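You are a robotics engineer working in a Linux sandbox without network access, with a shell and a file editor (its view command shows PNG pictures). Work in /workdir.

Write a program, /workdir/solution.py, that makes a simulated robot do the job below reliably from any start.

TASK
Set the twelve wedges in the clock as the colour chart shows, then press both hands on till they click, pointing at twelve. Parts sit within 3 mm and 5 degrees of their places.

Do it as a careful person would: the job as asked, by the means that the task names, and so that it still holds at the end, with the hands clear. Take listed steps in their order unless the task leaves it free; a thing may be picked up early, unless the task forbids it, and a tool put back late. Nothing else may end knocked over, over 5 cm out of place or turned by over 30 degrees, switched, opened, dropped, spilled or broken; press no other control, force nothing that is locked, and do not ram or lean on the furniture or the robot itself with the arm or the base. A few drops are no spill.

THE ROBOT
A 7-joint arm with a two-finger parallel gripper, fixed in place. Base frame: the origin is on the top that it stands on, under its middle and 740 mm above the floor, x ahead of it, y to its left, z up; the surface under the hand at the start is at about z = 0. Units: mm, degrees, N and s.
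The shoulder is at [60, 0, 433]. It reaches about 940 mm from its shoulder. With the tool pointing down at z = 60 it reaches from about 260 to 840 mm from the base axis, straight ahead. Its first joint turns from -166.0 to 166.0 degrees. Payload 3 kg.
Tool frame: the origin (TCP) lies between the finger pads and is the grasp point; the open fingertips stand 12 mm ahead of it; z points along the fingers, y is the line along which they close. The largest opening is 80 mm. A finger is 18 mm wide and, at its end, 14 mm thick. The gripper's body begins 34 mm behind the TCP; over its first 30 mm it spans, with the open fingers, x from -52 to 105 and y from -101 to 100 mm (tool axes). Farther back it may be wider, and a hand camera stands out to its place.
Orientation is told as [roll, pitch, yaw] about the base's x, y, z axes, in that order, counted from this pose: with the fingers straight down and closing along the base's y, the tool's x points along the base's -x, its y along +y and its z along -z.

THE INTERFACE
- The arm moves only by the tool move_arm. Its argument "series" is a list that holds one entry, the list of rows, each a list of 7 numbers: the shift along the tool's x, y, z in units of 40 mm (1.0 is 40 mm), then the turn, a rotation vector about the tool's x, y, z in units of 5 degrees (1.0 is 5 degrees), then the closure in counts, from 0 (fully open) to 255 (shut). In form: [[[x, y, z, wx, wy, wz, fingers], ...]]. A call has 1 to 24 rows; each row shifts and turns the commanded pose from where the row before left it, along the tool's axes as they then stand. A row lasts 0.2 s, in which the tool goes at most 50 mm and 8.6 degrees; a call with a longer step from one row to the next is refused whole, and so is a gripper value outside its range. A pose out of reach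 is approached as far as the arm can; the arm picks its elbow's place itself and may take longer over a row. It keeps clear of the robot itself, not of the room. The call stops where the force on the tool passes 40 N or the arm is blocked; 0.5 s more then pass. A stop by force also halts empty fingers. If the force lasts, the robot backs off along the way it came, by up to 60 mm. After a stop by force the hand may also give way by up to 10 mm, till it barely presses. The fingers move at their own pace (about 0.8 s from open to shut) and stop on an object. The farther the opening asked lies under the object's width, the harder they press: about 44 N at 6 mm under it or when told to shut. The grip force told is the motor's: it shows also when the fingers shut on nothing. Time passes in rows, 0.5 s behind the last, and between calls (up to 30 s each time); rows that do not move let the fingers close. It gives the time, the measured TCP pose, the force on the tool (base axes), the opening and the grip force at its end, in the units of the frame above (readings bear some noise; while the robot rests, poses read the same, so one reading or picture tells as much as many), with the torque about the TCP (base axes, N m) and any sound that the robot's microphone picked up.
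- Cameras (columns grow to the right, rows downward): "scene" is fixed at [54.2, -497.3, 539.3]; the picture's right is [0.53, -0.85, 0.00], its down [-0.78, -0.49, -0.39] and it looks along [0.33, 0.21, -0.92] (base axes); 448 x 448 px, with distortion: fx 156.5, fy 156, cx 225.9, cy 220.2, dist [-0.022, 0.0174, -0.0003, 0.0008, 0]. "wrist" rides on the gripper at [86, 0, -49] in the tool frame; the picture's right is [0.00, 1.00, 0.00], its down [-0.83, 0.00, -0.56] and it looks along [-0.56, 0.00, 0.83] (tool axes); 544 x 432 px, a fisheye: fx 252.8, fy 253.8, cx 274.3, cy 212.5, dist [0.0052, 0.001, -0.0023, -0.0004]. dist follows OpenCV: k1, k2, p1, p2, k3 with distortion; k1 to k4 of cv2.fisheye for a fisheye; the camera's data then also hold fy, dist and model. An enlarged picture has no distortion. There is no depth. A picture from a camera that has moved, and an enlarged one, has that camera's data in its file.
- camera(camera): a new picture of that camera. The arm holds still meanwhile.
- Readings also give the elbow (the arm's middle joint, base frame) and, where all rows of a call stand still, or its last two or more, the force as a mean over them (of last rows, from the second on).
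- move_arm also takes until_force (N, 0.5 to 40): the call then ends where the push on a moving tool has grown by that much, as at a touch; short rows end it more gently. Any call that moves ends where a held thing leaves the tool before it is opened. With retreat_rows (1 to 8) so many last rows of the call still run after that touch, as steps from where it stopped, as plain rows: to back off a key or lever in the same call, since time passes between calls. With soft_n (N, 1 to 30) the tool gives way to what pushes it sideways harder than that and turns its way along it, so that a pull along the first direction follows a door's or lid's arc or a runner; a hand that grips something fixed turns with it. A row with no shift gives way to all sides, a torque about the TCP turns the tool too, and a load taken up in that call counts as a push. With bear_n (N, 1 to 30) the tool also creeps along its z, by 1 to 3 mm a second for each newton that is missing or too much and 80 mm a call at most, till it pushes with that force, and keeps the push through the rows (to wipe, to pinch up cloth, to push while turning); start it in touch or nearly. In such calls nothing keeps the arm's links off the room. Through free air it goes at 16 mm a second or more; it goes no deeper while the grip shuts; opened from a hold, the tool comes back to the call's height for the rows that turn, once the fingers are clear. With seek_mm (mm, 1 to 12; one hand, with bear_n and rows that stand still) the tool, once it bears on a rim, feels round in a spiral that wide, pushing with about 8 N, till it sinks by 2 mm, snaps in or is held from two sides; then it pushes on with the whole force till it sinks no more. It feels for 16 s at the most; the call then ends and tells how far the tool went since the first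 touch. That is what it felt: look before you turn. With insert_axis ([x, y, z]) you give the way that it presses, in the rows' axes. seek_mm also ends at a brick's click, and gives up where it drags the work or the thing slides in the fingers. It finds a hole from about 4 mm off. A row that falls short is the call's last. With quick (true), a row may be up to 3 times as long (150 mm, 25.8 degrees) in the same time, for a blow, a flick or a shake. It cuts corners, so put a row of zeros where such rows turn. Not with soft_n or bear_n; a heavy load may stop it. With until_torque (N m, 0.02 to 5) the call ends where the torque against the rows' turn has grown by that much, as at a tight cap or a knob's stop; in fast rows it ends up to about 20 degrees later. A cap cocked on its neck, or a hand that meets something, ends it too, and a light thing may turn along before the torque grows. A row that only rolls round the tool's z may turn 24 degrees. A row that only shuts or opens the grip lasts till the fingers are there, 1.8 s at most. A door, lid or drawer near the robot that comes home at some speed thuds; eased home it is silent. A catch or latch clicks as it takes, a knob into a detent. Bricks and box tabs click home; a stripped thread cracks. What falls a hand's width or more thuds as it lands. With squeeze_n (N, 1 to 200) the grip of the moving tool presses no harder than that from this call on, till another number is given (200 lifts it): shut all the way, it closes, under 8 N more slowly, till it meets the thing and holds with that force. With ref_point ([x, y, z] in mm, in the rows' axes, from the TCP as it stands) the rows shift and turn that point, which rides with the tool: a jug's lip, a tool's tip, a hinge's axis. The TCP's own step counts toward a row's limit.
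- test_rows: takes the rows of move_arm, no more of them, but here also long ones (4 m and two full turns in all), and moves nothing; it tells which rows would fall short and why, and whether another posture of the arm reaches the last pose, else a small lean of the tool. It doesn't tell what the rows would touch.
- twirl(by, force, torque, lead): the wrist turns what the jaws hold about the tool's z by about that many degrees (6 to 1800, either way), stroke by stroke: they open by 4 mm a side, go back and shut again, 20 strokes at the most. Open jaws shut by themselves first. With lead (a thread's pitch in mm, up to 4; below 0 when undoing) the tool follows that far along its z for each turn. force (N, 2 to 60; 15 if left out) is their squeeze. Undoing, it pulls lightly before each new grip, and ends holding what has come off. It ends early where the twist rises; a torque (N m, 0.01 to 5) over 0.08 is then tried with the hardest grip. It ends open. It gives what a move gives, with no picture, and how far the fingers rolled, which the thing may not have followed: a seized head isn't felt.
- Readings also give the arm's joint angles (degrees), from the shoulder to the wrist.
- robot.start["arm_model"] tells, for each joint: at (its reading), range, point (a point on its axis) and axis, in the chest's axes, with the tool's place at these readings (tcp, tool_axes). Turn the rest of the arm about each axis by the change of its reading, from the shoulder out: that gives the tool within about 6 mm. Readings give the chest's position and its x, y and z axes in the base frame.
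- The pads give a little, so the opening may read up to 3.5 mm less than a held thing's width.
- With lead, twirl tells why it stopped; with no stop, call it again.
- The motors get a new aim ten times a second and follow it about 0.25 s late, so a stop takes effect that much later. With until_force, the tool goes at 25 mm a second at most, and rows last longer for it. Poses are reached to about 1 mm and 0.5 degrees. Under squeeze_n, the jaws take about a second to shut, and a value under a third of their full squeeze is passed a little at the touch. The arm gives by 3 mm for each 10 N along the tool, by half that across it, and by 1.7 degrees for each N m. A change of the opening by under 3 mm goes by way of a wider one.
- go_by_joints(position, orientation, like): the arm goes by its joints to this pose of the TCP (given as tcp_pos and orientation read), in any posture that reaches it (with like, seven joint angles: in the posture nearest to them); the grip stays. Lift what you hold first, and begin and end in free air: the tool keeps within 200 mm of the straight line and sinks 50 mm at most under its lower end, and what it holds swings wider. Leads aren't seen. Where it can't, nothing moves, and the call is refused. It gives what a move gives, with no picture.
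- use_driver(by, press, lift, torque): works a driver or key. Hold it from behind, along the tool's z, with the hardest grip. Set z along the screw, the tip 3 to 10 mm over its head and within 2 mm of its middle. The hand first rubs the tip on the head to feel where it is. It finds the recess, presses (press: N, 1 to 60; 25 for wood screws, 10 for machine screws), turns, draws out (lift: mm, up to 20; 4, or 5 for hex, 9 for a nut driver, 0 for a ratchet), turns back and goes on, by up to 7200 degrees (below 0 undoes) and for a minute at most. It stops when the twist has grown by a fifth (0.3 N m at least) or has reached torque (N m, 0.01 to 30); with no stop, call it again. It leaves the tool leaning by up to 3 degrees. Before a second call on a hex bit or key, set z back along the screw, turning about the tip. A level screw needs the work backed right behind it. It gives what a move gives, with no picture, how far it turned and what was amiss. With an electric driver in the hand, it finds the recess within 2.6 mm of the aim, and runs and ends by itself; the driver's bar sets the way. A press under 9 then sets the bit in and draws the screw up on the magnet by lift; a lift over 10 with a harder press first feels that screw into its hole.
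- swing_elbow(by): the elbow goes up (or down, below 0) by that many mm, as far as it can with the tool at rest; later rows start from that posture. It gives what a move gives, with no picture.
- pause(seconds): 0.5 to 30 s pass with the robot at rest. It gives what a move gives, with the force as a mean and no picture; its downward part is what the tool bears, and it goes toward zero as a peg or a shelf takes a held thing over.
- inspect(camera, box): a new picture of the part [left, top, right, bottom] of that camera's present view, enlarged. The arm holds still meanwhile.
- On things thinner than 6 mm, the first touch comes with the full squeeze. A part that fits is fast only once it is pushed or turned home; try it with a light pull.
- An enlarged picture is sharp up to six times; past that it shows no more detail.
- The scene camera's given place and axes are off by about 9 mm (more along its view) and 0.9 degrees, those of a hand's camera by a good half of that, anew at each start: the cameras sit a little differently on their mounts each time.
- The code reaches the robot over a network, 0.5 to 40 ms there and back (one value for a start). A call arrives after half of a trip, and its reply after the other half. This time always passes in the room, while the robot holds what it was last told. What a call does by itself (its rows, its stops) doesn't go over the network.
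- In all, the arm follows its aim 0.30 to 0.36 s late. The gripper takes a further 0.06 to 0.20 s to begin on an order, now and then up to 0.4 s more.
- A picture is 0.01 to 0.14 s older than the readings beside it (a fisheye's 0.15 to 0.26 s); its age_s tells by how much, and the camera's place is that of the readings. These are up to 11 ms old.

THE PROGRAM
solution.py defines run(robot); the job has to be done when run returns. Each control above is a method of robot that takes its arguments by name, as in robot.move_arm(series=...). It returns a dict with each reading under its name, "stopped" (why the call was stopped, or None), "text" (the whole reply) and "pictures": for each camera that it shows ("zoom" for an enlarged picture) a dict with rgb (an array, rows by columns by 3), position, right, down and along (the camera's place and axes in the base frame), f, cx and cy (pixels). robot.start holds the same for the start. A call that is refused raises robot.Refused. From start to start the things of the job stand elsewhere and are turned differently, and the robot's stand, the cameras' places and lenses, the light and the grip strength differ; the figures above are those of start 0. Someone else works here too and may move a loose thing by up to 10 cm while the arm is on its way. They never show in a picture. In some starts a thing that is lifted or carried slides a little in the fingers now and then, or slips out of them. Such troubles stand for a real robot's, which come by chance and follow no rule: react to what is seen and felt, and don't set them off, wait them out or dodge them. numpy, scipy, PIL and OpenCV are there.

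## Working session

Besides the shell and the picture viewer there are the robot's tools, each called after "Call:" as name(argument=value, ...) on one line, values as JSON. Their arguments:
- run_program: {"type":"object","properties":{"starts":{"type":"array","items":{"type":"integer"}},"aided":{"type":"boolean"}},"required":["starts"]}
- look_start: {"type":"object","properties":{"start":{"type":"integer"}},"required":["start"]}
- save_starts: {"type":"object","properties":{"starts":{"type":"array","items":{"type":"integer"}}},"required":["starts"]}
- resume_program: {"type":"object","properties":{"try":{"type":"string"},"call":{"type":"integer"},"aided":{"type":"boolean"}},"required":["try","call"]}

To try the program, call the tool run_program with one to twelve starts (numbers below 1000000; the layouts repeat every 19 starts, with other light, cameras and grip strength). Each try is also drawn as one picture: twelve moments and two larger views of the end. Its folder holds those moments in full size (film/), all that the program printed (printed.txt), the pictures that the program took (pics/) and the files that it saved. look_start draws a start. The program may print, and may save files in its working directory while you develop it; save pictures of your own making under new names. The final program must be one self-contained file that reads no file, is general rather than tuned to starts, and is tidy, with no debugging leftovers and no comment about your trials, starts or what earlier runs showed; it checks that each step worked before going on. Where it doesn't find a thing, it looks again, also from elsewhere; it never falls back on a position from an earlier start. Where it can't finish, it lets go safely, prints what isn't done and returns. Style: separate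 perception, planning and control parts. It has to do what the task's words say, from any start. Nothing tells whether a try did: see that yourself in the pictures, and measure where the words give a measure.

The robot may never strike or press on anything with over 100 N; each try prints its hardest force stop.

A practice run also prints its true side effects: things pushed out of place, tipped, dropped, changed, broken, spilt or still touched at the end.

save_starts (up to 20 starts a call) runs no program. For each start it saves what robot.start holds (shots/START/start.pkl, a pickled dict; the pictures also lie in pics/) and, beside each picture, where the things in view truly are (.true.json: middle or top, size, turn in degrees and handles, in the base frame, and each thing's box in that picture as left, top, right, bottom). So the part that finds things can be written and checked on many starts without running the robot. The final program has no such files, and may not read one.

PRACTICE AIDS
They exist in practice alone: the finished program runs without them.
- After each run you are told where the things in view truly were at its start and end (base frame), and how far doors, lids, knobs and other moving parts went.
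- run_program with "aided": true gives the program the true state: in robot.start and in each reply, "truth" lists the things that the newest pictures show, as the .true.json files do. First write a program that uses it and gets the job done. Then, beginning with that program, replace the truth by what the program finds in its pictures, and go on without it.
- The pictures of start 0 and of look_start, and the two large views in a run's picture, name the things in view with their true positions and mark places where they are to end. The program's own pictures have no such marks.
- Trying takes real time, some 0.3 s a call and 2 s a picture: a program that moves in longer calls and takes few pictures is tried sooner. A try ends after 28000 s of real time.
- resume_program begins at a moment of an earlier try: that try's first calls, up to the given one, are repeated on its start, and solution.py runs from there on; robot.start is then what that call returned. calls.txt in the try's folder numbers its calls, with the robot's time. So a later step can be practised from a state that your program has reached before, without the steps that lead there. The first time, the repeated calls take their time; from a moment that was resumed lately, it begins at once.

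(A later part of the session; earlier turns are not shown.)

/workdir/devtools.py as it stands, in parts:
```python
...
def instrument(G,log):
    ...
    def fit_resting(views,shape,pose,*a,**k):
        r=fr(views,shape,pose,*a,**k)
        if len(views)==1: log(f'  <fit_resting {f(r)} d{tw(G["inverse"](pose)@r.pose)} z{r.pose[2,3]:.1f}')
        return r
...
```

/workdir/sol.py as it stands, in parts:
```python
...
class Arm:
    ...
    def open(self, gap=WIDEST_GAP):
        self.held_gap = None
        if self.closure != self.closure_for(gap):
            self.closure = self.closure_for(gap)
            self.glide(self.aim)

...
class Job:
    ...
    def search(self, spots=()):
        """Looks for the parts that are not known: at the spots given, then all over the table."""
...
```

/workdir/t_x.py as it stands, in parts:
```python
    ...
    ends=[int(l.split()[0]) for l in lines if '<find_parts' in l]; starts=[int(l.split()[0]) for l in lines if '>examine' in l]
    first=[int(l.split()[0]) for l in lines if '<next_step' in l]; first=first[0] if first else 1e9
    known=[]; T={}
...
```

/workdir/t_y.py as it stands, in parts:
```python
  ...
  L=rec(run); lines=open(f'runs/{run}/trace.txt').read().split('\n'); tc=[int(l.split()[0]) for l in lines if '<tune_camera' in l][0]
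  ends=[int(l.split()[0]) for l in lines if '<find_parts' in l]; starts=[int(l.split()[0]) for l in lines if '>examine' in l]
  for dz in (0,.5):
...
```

```bash
cd /workdir && cat > tv.py <<'EOF'
"""compact trace: python tv.py run [from [to]]; -a for all lines"""
import sys,re
a=[x for x in sys.argv[1:] if x!='-a']; full='-a' in sys.argv
lo=int(a[1]) if len(a)>1 else 0; hi=int(a[2]) if len(a)>2 else 10**9
out=[]
for l in open(f'runs/{a[0]}/trace.txt'):
    m=re.match(r'\s*(\d+)\s+(\d+)\s+(\d+) (.*)',l)
    if not m: out.append(l.rstrip()); continue
    n,t=int(m[1]),m[4].strip()
    if not lo<=n<=hi: continue
    t=re.sub(r'\s+',' ',t).replace('[ ','[').replace(' ]',']')
    if not full:
        sc=re.search(r'Fit\(([\d.]+),(\d+)',t)
        if t.startswith(('<next_step','>search','<search','>look_for','<back_off','<pick_up True','<sort_out','<shut True','>feel')): continue
        if t.startswith('~move_arm') and 'touch' in t and 'heard' not in t: continue
        if t.startswith('<fit_dial') and (float(sc[1])>.8 or int(sc[2])<20): continue
        if t.startswith('<fit_resting') and float(sc[1])>.75: continue
        if t.startswith('<fit_held'):
            d=[abs(float(x)) for x in re.search(r'd\[(.*)\]',t)[1].split()]
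            if float(sc[1])>.82 and max(d)<1.5: continue
        if t.startswith('<lower_into'):
            e=[float(x) for x in re.search(r'err\[(.*?)\]',t)[1].split()]
            if e[2]<1.5: continue
        if t.startswith('<settle True'): continue
        if t.startswith('<check_seated') and 'True' in t: out[-1]+=' OK'; continue
        if t.startswith('<find_parts'): t='<found '+' '.join(re.findall(r'(\w{3})\[[^\]]*\]t\d+s0(\.\d+)',t).__iter__().__class__ and [x+y for x,y in re.findall(r'(\w{3})\[[^\]]*\]t\d+s0(\.\d+)',t)]); out[-1]+=' '+t; continue
        t=t.replace('>pick_up ','').replace('Pick','')
    out.append(f'{n} {t}'[:230])
print('\n'.join(out))
EOF
for s in 0 2 9; do echo == $s; python tv.py 018_start$s | head -75; done
```

```text
== 0
29 <tune_camera [1.14 -0.2 -10.66 -0.06 -0.07 0.39] [-0.8 2.7 1.4] dial [299.7 -212.5 -0.] -6.3
29 >examine [343.3 -581.7] 149.3 0 <found wed.95 wed.90 min.93
38 >examine [121.5 -523.] 149.16 0 <found wed.94 wed.90 wed.94
47 >examine [315. -430.] 110 0 <found wed.90
56 >examine [322.5 57.5] 153.94 0 <found wed.93 wed.94 wed.71 wed.94 wed.91 hou.92
65 >examine [231. 185.] 110 0 <found wed.88
74 >examine [414. -781.] 110 0 <found 
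84 >examine [438. -235.] 110 0 <found 
93 wedge 7 (w44 open64 lean30 at[139. -425. 26.]) OK
111 wedge 1 (w44 open64 lean15 at[269. -16. 32.]) OK
128 wedge 2 (w44 open64 lean0 at[328. -636. 22.]) OK
145 wedge 3 (w44 open64 lean15 at[317. 80. 32.]) OK
162 wedge 4 (w44 open64 lean11 at[234. 193. 26.]) OK
180 wedge 5 (w44 open64 lean0 at[311. -427. 30.]) OK
198 wedge 6 (w44 open64 lean8 at[369. 1. 32.]) OK
215 wedge 8 (w44 open64 lean15 at[249. 93. 32.]) OK
234 wedge 9 (w44 open64 lean0 at[299. -502. 30.]) OK
253 wedge 10 (w44 open64 lean0 at[308. 145. 30.]) OK
271 wedge 11 (w44 open64 lean0 at[100. -612. 22.])
290 <fit_dial Fit(0.74,61) d[0.01 -0.09 0. 0.03] OK
290 wedge 12 (w44 open64 lean31 at[173. -530. 26.])
305 <lower_into err[-0.06 0.75 6.77] rot[0.1 -0.11 0.1] lean0
316 <feel_for_opening True
321 <fit_dial Fit(0.80,33) d[0.68 -0.63 -0. 0.36] OK
322 >examine [300.5 -213.2 -0.] 150 <found 
331 hour hand (w18 open38 lean0 at[383. 131. 23.])
341 <fit_held Fit(0.84,32) d[-1.71 0.04 0.95 -0.05 -1.24 -0.34]
344 <lower_into err[-0.27 0.78 11.52] rot[-0.06 -0.14 -0.08] lean1
347 <feel_for_opening True
348 <press_home False 6N h0.1
349 ~move_arm stopped in row 7: touch ['heard: snap'] [299.5, -212.0, 43.3] F[0.2, -1.0, 1.1]
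349 <press_home True 10N h-0.7
353 <fit_dial Fit(0.79,59) d[-0.62 0.37 0. -0.09] OK
353 minute hand (w18 open38 lean0 at[363. -541. 23.])
367 <lower_into err[-0.02 -0.2 2.04] rot[0.07 0.02 -0.08] lean0
368 ~move_arm stopped in row 3: touch ['heard: snap'] [299.0, -211.7, 56.2] F[-0.7, 1.1, -0.7]
368 <press_home True 6N h0.9 OK
373 >examine [298.9 -211.6 -0.] 150 <found 
382 end
== 2
28 <tune_camera [0.32 -3.4 11.41 -0.38 -0.54 -0.36] [0.2 1.9 1.3] dial [315.4 -14.7 -0.] -0.1
28 >examine [343.5 -376.] 150.66 0 <found wed.90 wed.94 min.88
37 >examine [265.5 290.] 152.38 0 <found wed.93 wed.88 wed.85 wed.83 wed.97 wed.89 hou.79
49 >examine [220.5 -214.] 154.69 0 <found wed.97 wed.89 wed.94
61 >examine [111. -451.] 110 0 <found wed.91
70 >examine [453. -13.] 110 0 <found 
79 wedge 5 (w44 open64 lean30 at[309. -211. 34.]) OK
96 wedge 6 (w44 open64 lean0 at[314. 166. 30.])
104 >lay_down
110 >examine [119.9 380.3 11.4] 190 <found wed.93
119 wedge 6 (w44 open64 lean8 at[119. 379. 22.])
126 >lay_down
128 <fit_held Fit(0.95,29) d[0.22 -0. -0.73 0. 1.69 0.]
132 >examine [119.8 380.2 11.2] 190 <found wed.94
141 wedge 7 (w29 open49 lean30 at[135. -220. 26.])
148 <fit_resting Fit(0.01,41) d[-0.1 0. 0. 0. -0. -0.05] z11.0
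148 <still_there NO
149 >examine [130.2 -212.9 11.] 190 <found wed.90
158 <pick_up False
158 wedge 7 (w28 open48 lean45 at[70. -175. 19.])
165 >lay_down
172 >examine [499.9 -300.5 10.4] 190 <found wed.89
181 wedge 8 (w31 open51 lean7 at[215. 279. 32.])
194 <fit_held Fit(0.80,50) d[0. 0.2 -0.06 0.22 -0.08 1.36]
197 <lower_into err[-0.26 -0.03 3.97] rot[-0.28 0.13 -0.14] lean8
218 <feel_for_opening True OK
223 wedge 1 (w44 open64 lean30 at[210. 220. 34.]) OK
241 wedge 2 (w33 open53 lean0 at[369. -466. 22.]) OK
258 wedge 3 (w44 open64 lean0 at[296. 271. 30.])
268 <fit_held Fit(0.92,37) d[-0.85 0.09 0.09 -0.04 -1.57 0.04]
271 <lower_into err[0.23 0.48 5.39] rot[-0.25 -0.27 0.36] lean2
295 <feel_for_opening True OK
299 wedge 4 (w44 open64 lean23 at[253. 378. 33.])
314 <lower_into err[0.27 -0.25 4.52] rot[-0.07 0.02 -0.07] lean23
317 <feel_for_opening True OK
321 wedge 9 (w44 open64 lean23 at[314. -293. 33.])
331 <fit_held Fit(0.81,43) d[-0. 0.08 -0.7 -0. 0.03 0.]
334 <lower_into err[-0.01 -0.22 5.34] rot[-0.45 0.03 0.12] lean23
343 <feel_for_opening True OK
348 wedge 10 (w44 open64 lean0 at[317. 362. 30.])
358 <fit_held Fit(0.79,38) d[-0.01 0.02 -0.2 -0. -0.06 0.]
361 <lower_into err[0.4 -0.09 5.6] rot[0.1 -0.26 0.37] lean0
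385 <feel_for_opening True OK
389 wedge 11 (w44 open64 lean0 at[108. -447. 22.])
402 <lower_into err[0.07 0.25 5.04] rot[0.22 0.39 0.05] lean1
405 <feel_for_opening True OK
409 wedge 12 (w44 open64 lean15 at[184. -293. 28.])
422 <lower_into err[0.53 0.04 5.9] rot[-0. 0.23 -0.29] lean0
425 <feel_for_opening True OK
430 wedge 6 (w44 open64 lean7 at[120. 379. 22.])
437 >lay_down
443 >examine [120.4 380.3 11.4] 190 <found wed.93
452 wedge 6 (w44 open64 lean7 at[120. 379. 22.])
459 >lay_down
465 >examine [120.1 380.4 11.] 190 <found wed.94
474 wedge 7 (w44 open64 lean22 at[505. -303. 25.]) OK
496 wedge 6 (w44 open64 lean7 at[120. 379. 22.])
504 >lay_down
510 >examine [120.2 379.4 11.1] 190 <found wed.93
519 wedge 6 (w44 open64 lean7 at[120. 378. 22.])
526 >lay_down
532 >examine [120.1 380.7 11.1] 190 <found wed.93
541 wedge 6 (w44 open64 lean7 at[120. 379. 22.])
548 >lay_down
554 >examine [120.4 380.5 11.1] 190 <found wed.94
563 wedge 6 (w44 open64 lean7 at[121. 379. 22.])
570 >lay_down
576 >examine [120. 380.5 11.] 190 <found wed.95
586 >examine [316.1 -12.7 -0.] 150 <found 
595 >examine [316.5 -13.2 -0.] 150 <found 
604 >examine [316.5 -13.3 -0.] 150 <found 
613 end
== 9
28 <tune_camera [-2.27 -1.57 -1.5 0.18 0.07 0.24] [-0.2 2.2 1.5] dial [348.6 -78.8 -0.] -40.9
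28 >examine [525.8 144.9] 136.18 0 <found wed.91 wed.91 wed.85 wed.92 wed.85
37 >examine [655.5 90.5] 128.84 0 <found wed.89 hou.76
46 >examine [32.6 -394.8] 127.81 0 <found wed.91 wed.95
56 >examine [168. -232.] 121.19 0 <found wed.93 wed.89 wed.94 wed.86
65 >examine [267. -355.] 110 0 <found min.81
74 >examine [-231. -553.] 110 0 <found 
83 >examine [456. -169.] 110 0 <found 
92 wedge 1 (w44 open64 lean8 at[445. 139. 32.]) OK
109 wedge 2 (w44 open64 lean7 at[87. -439. 24.])
123 <lower_into err[-0.49 0.19 5.26] rot[0.22 -0. 0.21] lean7
126 <feel_for_opening True OK
131 wedge 3 (w44 open64 lean7 at[550. 117. 32.]) OK
150 wedge 4 (w44 open53 lean8 at[556. 205. 32.])
165 <lower_into err[0.1 -0.18 5.13] rot[-0.27 -0.22 -0.11] lean9
168 <feel_for_opening True OK
172 wedge 5 (w44 open64 lean7 at[197. -242. 32.])
182 !REFUSED go_by_joints it found no way there; nothing moved
182 >back_off
185 !REFUSED go_by_joints it found no way there; nothing moved
185 >back_off
187 >back_off
188 ~test_rows ['would fall short: row 1, 2, 3 (row 1: joint 1, 6 at its end (1 is at the shoulder); short by 20.0 mm and 0.0 degrees; another posture of the arm reaches the last pose)'] None FNone
189 ~test_rows ['would fall short: row 1, 2, 3 (row 1: joint 1, 6 at its end (1 is at the shoulder); short by 20.0 mm and 0.0 degrees; another posture of the arm reaches the last pose)'] None FNone
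190 ~test_rows ['would fall short: row 1, 2, 3 (row 1: joint 1, 6 at its end (1 is at the shoulder); short by 19.0 mm and 0.0 degrees; no clear posture reaches the last pose from here; it does with the tool turned b None FNone
191 ~test_rows ['would fall short: row 1, 2, 3 (row 1: joint 1, 5, 6 at its end (1 is at the shoulder); short by 13.0 mm and 0.0 degrees; another posture of the arm reaches the last pose)'] None FNone
192 ~test_rows ['would fall short: row 2, 3 (row 2: joint 1, 6 at its end (1 is at the shoulder); short by 24.0 mm and 0.0 degrees; another posture of the arm reaches the last pose)'] None FNone
192 <travel FAILED [258.2 -59.4 83.7]
192 >lay_down
195 !REFUSED go_by_joints it found no way there; nothing moved
195 >back_off
196 ~test_rows ['would fall short: row 1, 2, 3 (row 1: joint 1, 6 at its end (1 is at the shoulder); short by 20.0 mm and 0.0 degrees; another posture of the arm reaches the last pose)'] None FNone
197 ~test_rows ['would fall short: row 1, 2, 3 (row 1: joint 1, 6 at its end (1 is at the shoulder); short by 20.0 mm and 0.0 degrees; another posture of the arm reaches the last pose)'] None FNone
198 ~test_rows ['would fall short: row 1, 2, 3 (row 1: joint 1, 6 at its end (1 is at the shoulder); short by 19.0 mm and 0.0 degrees; no clear posture reaches the last pose from here; it does with the tool turned b None FNone
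199 ~test_rows ['would fall short: row 1, 2, 3 (row 1: joint 1, 5, 6 at its end (1 is at the shoulder); short by 13.0 mm and 0.0 degrees; another posture of the arm reaches the last pose)'] None FNone
200 ~test_rows ['would fall short: row 2, 3 (row 2: joint 1, 6 at its end (1 is at the shoulder); short by 24.0 mm and 0.0 degrees; another posture of the arm reaches the last pose)'] None FNone
200 <travel FAILED [241. -481.7 63.2]
203 >back_off
206 end
```

```bash
cd /workdir && wc -l src/*.py && cat src/10_geometry.py
```

```text
   286 src/10_geometry.py
   734 src/20_perception.py
   522 src/30_planning.py
   585 src/40_control.py
     6 src/dev_tail.py
  2133 total
"""Sets the twelve wedges of the clock as the colour chart shows and presses both hands on.

The file has four parts: geometry (frames, solids, the shapes of the things), perception
(pictures to poses and colours), planning (postures, clearances, grips, paths) and control
(the arm's moves and the job itself). Lengths are in mm, angles in degrees, poses are 4 x 4.
"""
import contextlib
import itertools
from collections import Counter
from dataclasses import dataclass, field
from functools import cached_property, lru_cache

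import cv2
import numpy as np
from scipy import ndimage
from scipy.optimize import linear_sum_assignment
from scipy.spatial import ConvexHull
from scipy.spatial.transform import Rotation

# ======================================================================================
# Geometry
# ======================================================================================

X, Y, Z = np.eye(3)


def unit(vectors):
    return vectors / (np.linalg.norm(vectors, axis=-1, keepdims=True) + 1e-12)


def dot(a, b):
    return np.einsum("...i,...i->...", a, b)


def turn(axis, degrees):
    """Rotation matrix about a unit axis."""
    return cv2.Rodrigues(np.radians(degrees) * np.asarray(axis, float))[0]


def rotation_vector(matrix):
    return Rotation.from_matrix(matrix).as_rotvec(degrees=True)


def angle_between(a, b):
    return float(np.degrees(np.arccos(np.clip(dot(unit(a), unit(b)), -1, 1))))


def frame(rotation=np.eye(3), origin=(0, 0, 0)):
    pose = np.eye(4)
    pose[:3, :3], pose[:3, 3] = rotation, origin
    return pose


def level_frame(x, y, z, yaw):
    return frame(turn(Z, yaw), (x, y, z))


def inverse(pose):
    return frame(pose[:3, :3].T, -pose[:3, :3].T @ pose[:3, 3])


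def apply(pose, points):
    return np.asarray(points) @ pose[:3, :3].T + pose[:3, 3]


def shifted(pose, offset):
    return frame(pose[:3, :3], pose[:3, 3] + offset)


def nudge(twist):
    """The small pose made of a shift (mm) and a rotation vector (radians)."""
    return frame(cv2.Rodrigues(np.array(twist[3:], float))[0], twist[:3])


def twist_of(pose):
    return np.r_[pose[:3, 3], np.radians(rotation_vector(pose[:3, :3]))]


def blend(a, b, share):
    """The pose that lies the given share of the way from a to b."""
    return a @ nudge(share * twist_of(inverse(a) @ b))


def yaw_of(pose):
    return float(np.degrees(np.arctan2(pose[1, 0], pose[0, 0])))


def circle(radius, count=24):
    angles = np.arange(count) * 2 * np.pi / count
    return radius * np.c_[np.cos(angles), np.sin(angles)]


def at_height(points, z):
    points = np.asarray(points, float)
    return np.concatenate([points, np.full(points.shape[:-1] + (1,), z)], axis=-1)


class Solid:
    """A convex body."""

    def __init__(self, corners, planes=None):
        self.corners = np.asarray(corners, float)
        if planes is None:
            planes = np.unique(ConvexHull(self.corners).equations.round(5), axis=0)
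        self.planes = planes

    @classmethod
    def box(cls, xs, ys, zs):
        return cls(list(itertools.product(xs, ys, zs)))

    @classmethod
    def prism(cls, polygon, bottom, top):
        return cls(np.r_[at_height(polygon, bottom), at_height(polygon, top)])

    def placed(self, pose):
        normals = self.planes[:, :3] @ pose[:3, :3].T
        planes = np.c_[normals, self.planes[:, 3] - normals @ pose[:3, 3]]
        return Solid(apply(pose, self.corners), planes)

    def grown(self, by):
        return Solid(self.corners, self.planes - [0, 0, 0, by])

    def distance(self, points):
        """A lower bound of each point's distance; below zero inside."""
        return (self.planes[:, :3] @ points.T + self.planes[:, 3:]).max(axis=0)

    def hides(self, eye, points):
        """For each point, whether the body lies between it and the eye."""
        height = self.planes[:, :3] @ eye + self.planes[:, 3]
        rate = self.planes[:, :3] @ (points - eye).T
        rate[np.abs(rate) < 1e-9] = 1e-9
        crossing = -height[:, None] / rate
        enter = np.where(rate < 0, crossing, 0).max(axis=0)
        leave = np.where(rate > 0, crossing, 1).min(axis=0)
        return np.maximum(enter, 0) < np.minimum(leave, 1)

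    def skin(self, spacing):
        """Points spread over the surface."""
        points = []
        for triangle in self.corners[ConvexHull(self.corners).simplices]:
            longest = np.linalg.norm(triangle - np.roll(triangle, 1, axis=0), axis=1).max()
            n = int(np.ceil(longest / spacing))
            shares = [(i, j, n - i - j) for i in range(n + 1) for j in range(n + 1 - i)]
            points.append(np.array(shares) @ triangle / n)
        points = np.concatenate([self.corners] + points)
        on_edge = (np.abs(points @ self.planes[:, :3].T + self.planes[:, 3]) < 0.01).sum(axis=1)
        points = points[np.argsort(-on_edge, kind="stable")]
        return points[np.unique(np.round(points / spacing), axis=0, return_index=True)[1]]


class Outline:
    """Points along the edges of a thing, by which it is matched with pictures.

    Each point has its edge's direction, the normals of the two faces that meet there, the
    edge's rounding, a weight for where it bounds the thing in the picture (rim), one for where
    it runs across it (crease), and whether the picture is darker on its outer side (shade).
    """

    def __init__(self, table):
        self.table = np.asarray(table, float).reshape(-1, 16)
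        self.points, self.along, self.first, self.second = np.split(self.table[:, :12], 4, axis=1)
        self.rounding, self.rim, self.crease, self.shade = self.table[:, 12:].T

    def __add__(self, other):
        return Outline(np.r_[self.table, other.table])

    def placed(self, pose, weight=1.0):
        axes = [v @ pose[:3, :3].T for v in (self.along, self.first, self.second)]
        rest = self.table[:, 12:] * [1, weight, weight, 1]
        return Outline(np.hstack([apply(pose, self.points), *axes, rest]))

    @classmethod
    def line(cls, a, b, first, second, spacing, rounding=0.0, rim=1.0, crease=1.0, shade=0.0):
        count = max(1, round(np.linalg.norm(b - a) / spacing) - 1)
        return cls([[*(a + share * (b - a)), *unit(b - a), *first, *second, rounding, rim, crease, shade]
                    for share in np.arange(1, count + 1) / (count + 1)])

    @classmethod
    def loop(cls, polygon, z, face, spacing, **style):
        """The edges of a level face that looks up (face 1) or down (-1); corners go anticlockwise."""
        corners = at_height(polygon, z)
        return sum((cls.line(a, b, face * Z, unit(np.cross(b - a, Z)), spacing, **style)
                    for a, b in zip(corners, np.roll(corners, -1, axis=0))), cls([]))

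    @classmethod
    def prism(cls, polygon, bottom, top, spacing, smooth=False, **style):
        edges = cls.loop(polygon, top, 1, spacing, **style) + cls.loop(polygon, bottom, -1, spacing, **style)
        sides = unit(np.cross(at_height(np.roll(polygon, -1, axis=0) - polygon, 0), Z))
        style = dict(style, crease=0.0) if smooth else style
        for corner, before, after in zip(polygon, np.roll(sides, 1, axis=0), sides):
            edges += cls.line(np.r_[corner, bottom], np.r_[corner, top], before, after, spacing, **style)
        return edges


def trapezoid(near, far, near_half, far_half):
    return np.array([[near, -near_half], [far, -far_half], [far, far_half], [near, near_half]])


@dataclass(eq=False)
class Shape:
    """A kind of part: its solids, its outline, and the rotations that leave it unchanged."""
    name: str
    solids: list
    outline: Outline
    middle: np.ndarray
    symmetries: tuple = (np.eye(4),)

    def __post_init__(self):
        self.corners = np.concatenate([solid.corners for solid in self.solids])


# A wedge's origin is its middle, with x from the narrow end to the wide one.
WEDGE_LENGTH, WEDGE_HEIGHT, WEDGE_NARROW, WEDGE_WIDE = 43.7, 22.0, 19.4, 35.6
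WEDGE_FACE = trapezoid(-WEDGE_LENGTH / 2, WEDGE_LENGTH / 2, WEDGE_NARROW / 2, WEDGE_WIDE / 2)
WEDGE = Shape("wedge", [Solid.prism(WEDGE_FACE, -11, 11)],
              Outline.prism(trapezoid(-20.85, 20.85, 8.87, 16.6), -10, 10, 3.0, rounding=1.0, crease=0.5),
              np.zeros(3), (np.eye(4), frame(turn(X, 180))))

# A clock hand's origin is the middle of its hub's underside, with x along the blade.
HUB_RADIUS, HUB_HEIGHT = 9.0, 12.0


def clock_hand(name, shoulder, half_width, tip, top_ring):
    blade = np.array([[8.3, -3.5], [shoulder, -half_width], [tip, 0], [shoulder, half_width], [8.3, 3.5]])
    outline = (Outline.prism(circle(HUB_RADIUS), 0, HUB_HEIGHT, 2.0, smooth=True, crease=0.2)
               + Outline.loop(circle(top_ring, 16), HUB_HEIGHT, 1, 3.0, rim=0.2, crease=0.2)
               + Outline.prism(blade, 0, 1.6, 2.0, crease=0.0))
    solids = [Solid.prism(circle(HUB_RADIUS, 12), 0, HUB_HEIGHT), Solid.prism(blade, 0, 1.6)]
    return Shape(name, solids, outline, HUB_HEIGHT / 2 * Z)


HOUR_HAND = clock_hand("hour hand", 25.1, 6.25, 35.6, 4.2)
MINUTE_HAND = clock_hand("minute hand", 34.1, 4.0, 48.6, 7.0)

# The dial's origin is on the table under its post, with x towards twelve.
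HOURS = range(1, 13)
DIAL_RADIUS, DIAL_FACE, POCKET_FLOOR, POCKET_RADIUS, NUMERAL_RADIUS = 128.0, 26.0, 20.0, 92.95, 56.0
NUT_TOP, SLEEVE_TOP, PIN_TOP = 29.0, 41.0, 50.0
DIAL_BODY = Solid.prism(circle(DIAL_RADIUS + 1), 0, DIAL_FACE)
DIAL_POST = Solid.prism(circle(4.2, 8), DIAL_FACE, PIN_TOP)
DIAL_RIM = Outline.loop(circle(DIAL_RADIUS - 1.1, 90), DIAL_FACE, 1, 9.0, rim=0.3, crease=0.0)
POCKET_RIM = Outline.loop(trapezoid(70.66, 115.2, 10.3, 18.23)[::-1], DIAL_FACE, 1, 4.0, shade=1.0)
POST_OUTLINE = (Outline.prism(circle(4.0, 16), NUT_TOP, SLEEVE_TOP, 2.0, smooth=True, crease=0.3)
                + Outline.prism(circle(2.0, 12), SLEEVE_TOP, PIN_TOP, 2.0, smooth=True, crease=0.0))


def hour_frame(hour):
    return level_frame(0, 0, 0, -30 * hour)


def pocket_seat(hour):
    """Where the wedge of that hour belongs, in the dial's frame."""
    return hour_frame(hour) @ frame(origin=(POCKET_RADIUS, 0, POCKET_FLOOR + WEDGE_HEIGHT / 2))


# The chart is a propped card. Its origin is on the table under its middle; its printed side faces -y.
CHART_BODY = Solid([[x, y, z] for x in (-210, 210) for y, z in ((-97, 0), (-97, 4), (53, 265), (60, 265), (97, 0))])
CHART_FACE = frame(turn(X, 60), (0, -20.5, 132.5))
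CHART_DIAL = CHART_FACE @ level_frame(-69.5, -17.5, 0, 90)
CHART_OUTLINE = sum((Outline.loop(trapezoid(67, 110.5, 10.7, 17.7), 0, 1, 7.0).placed(CHART_DIAL @ hour_frame(hour))
                     for hour in HOURS), Outline.loop(trapezoid(-210, 210, 150, 150), 0, 1, 15.0).placed(CHART_FACE))

BOARD_HEIGHT, CLUTTER_HEIGHT = 8.0, 65.0

# The robot's own stand, in the base frame, and its hand, in the tool frame.
PLATE = Solid.box((-230, 145), (-129, 215), (65, 100))
STAND = [PLATE, Solid.prism(circle(111), 0, 65), Solid.prism(circle(74) + (60, 0), 100, 520),
         Solid.prism(circle(30, 8) + (-185, 178), 100, 1200)]
DOWN = np.diag([-1.0, 1.0, -1.0])
LENS, LENS_AXIS = np.array([86.0, 0.0, -49.0]), unit(np.array([-0.56, 0.0, 0.83]))
WIDEST_GAP, FINGERTIP = 80.0, 12.0
PALM = Solid([[sx * x, sy * y, z] for sx in (-1, 1) for sy in (-1, 1)
              for x, y, z in ((18, 60, -34), (13, 101, -34), (31, 60, -75), (22, 102, -75), (31, 60, -100), (22, 102, -100))])
GRIPPER_BODY = [PALM, Solid.box((-52, 0), (-15, 15), (-90, -45)), Solid.box((0, 106), (-15, 15), (-85, -43)),
                Solid.prism(circle(45, 12), -215, -100), Solid.box((-30, 30), (-92, 102), (-135, -100)),
                Solid.box((-30, 30), (-70, 0), (-170, -135))]


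def finger_solids(gap):
    solids = []
    for side in (-1, 1):
        def ring(half_width, thickness, z):
            return [[x, side * (gap / 2 + y), z] for x in (-half_width, half_width) for y in (0, thickness)]
        solids += [Solid(ring(9, 14, FINGERTIP) + ring(9, 14, -6)),
                   Solid(ring(9, 14, -6) + ring(14, 21, -15) + ring(14, 26, -34))]
    return solids
```

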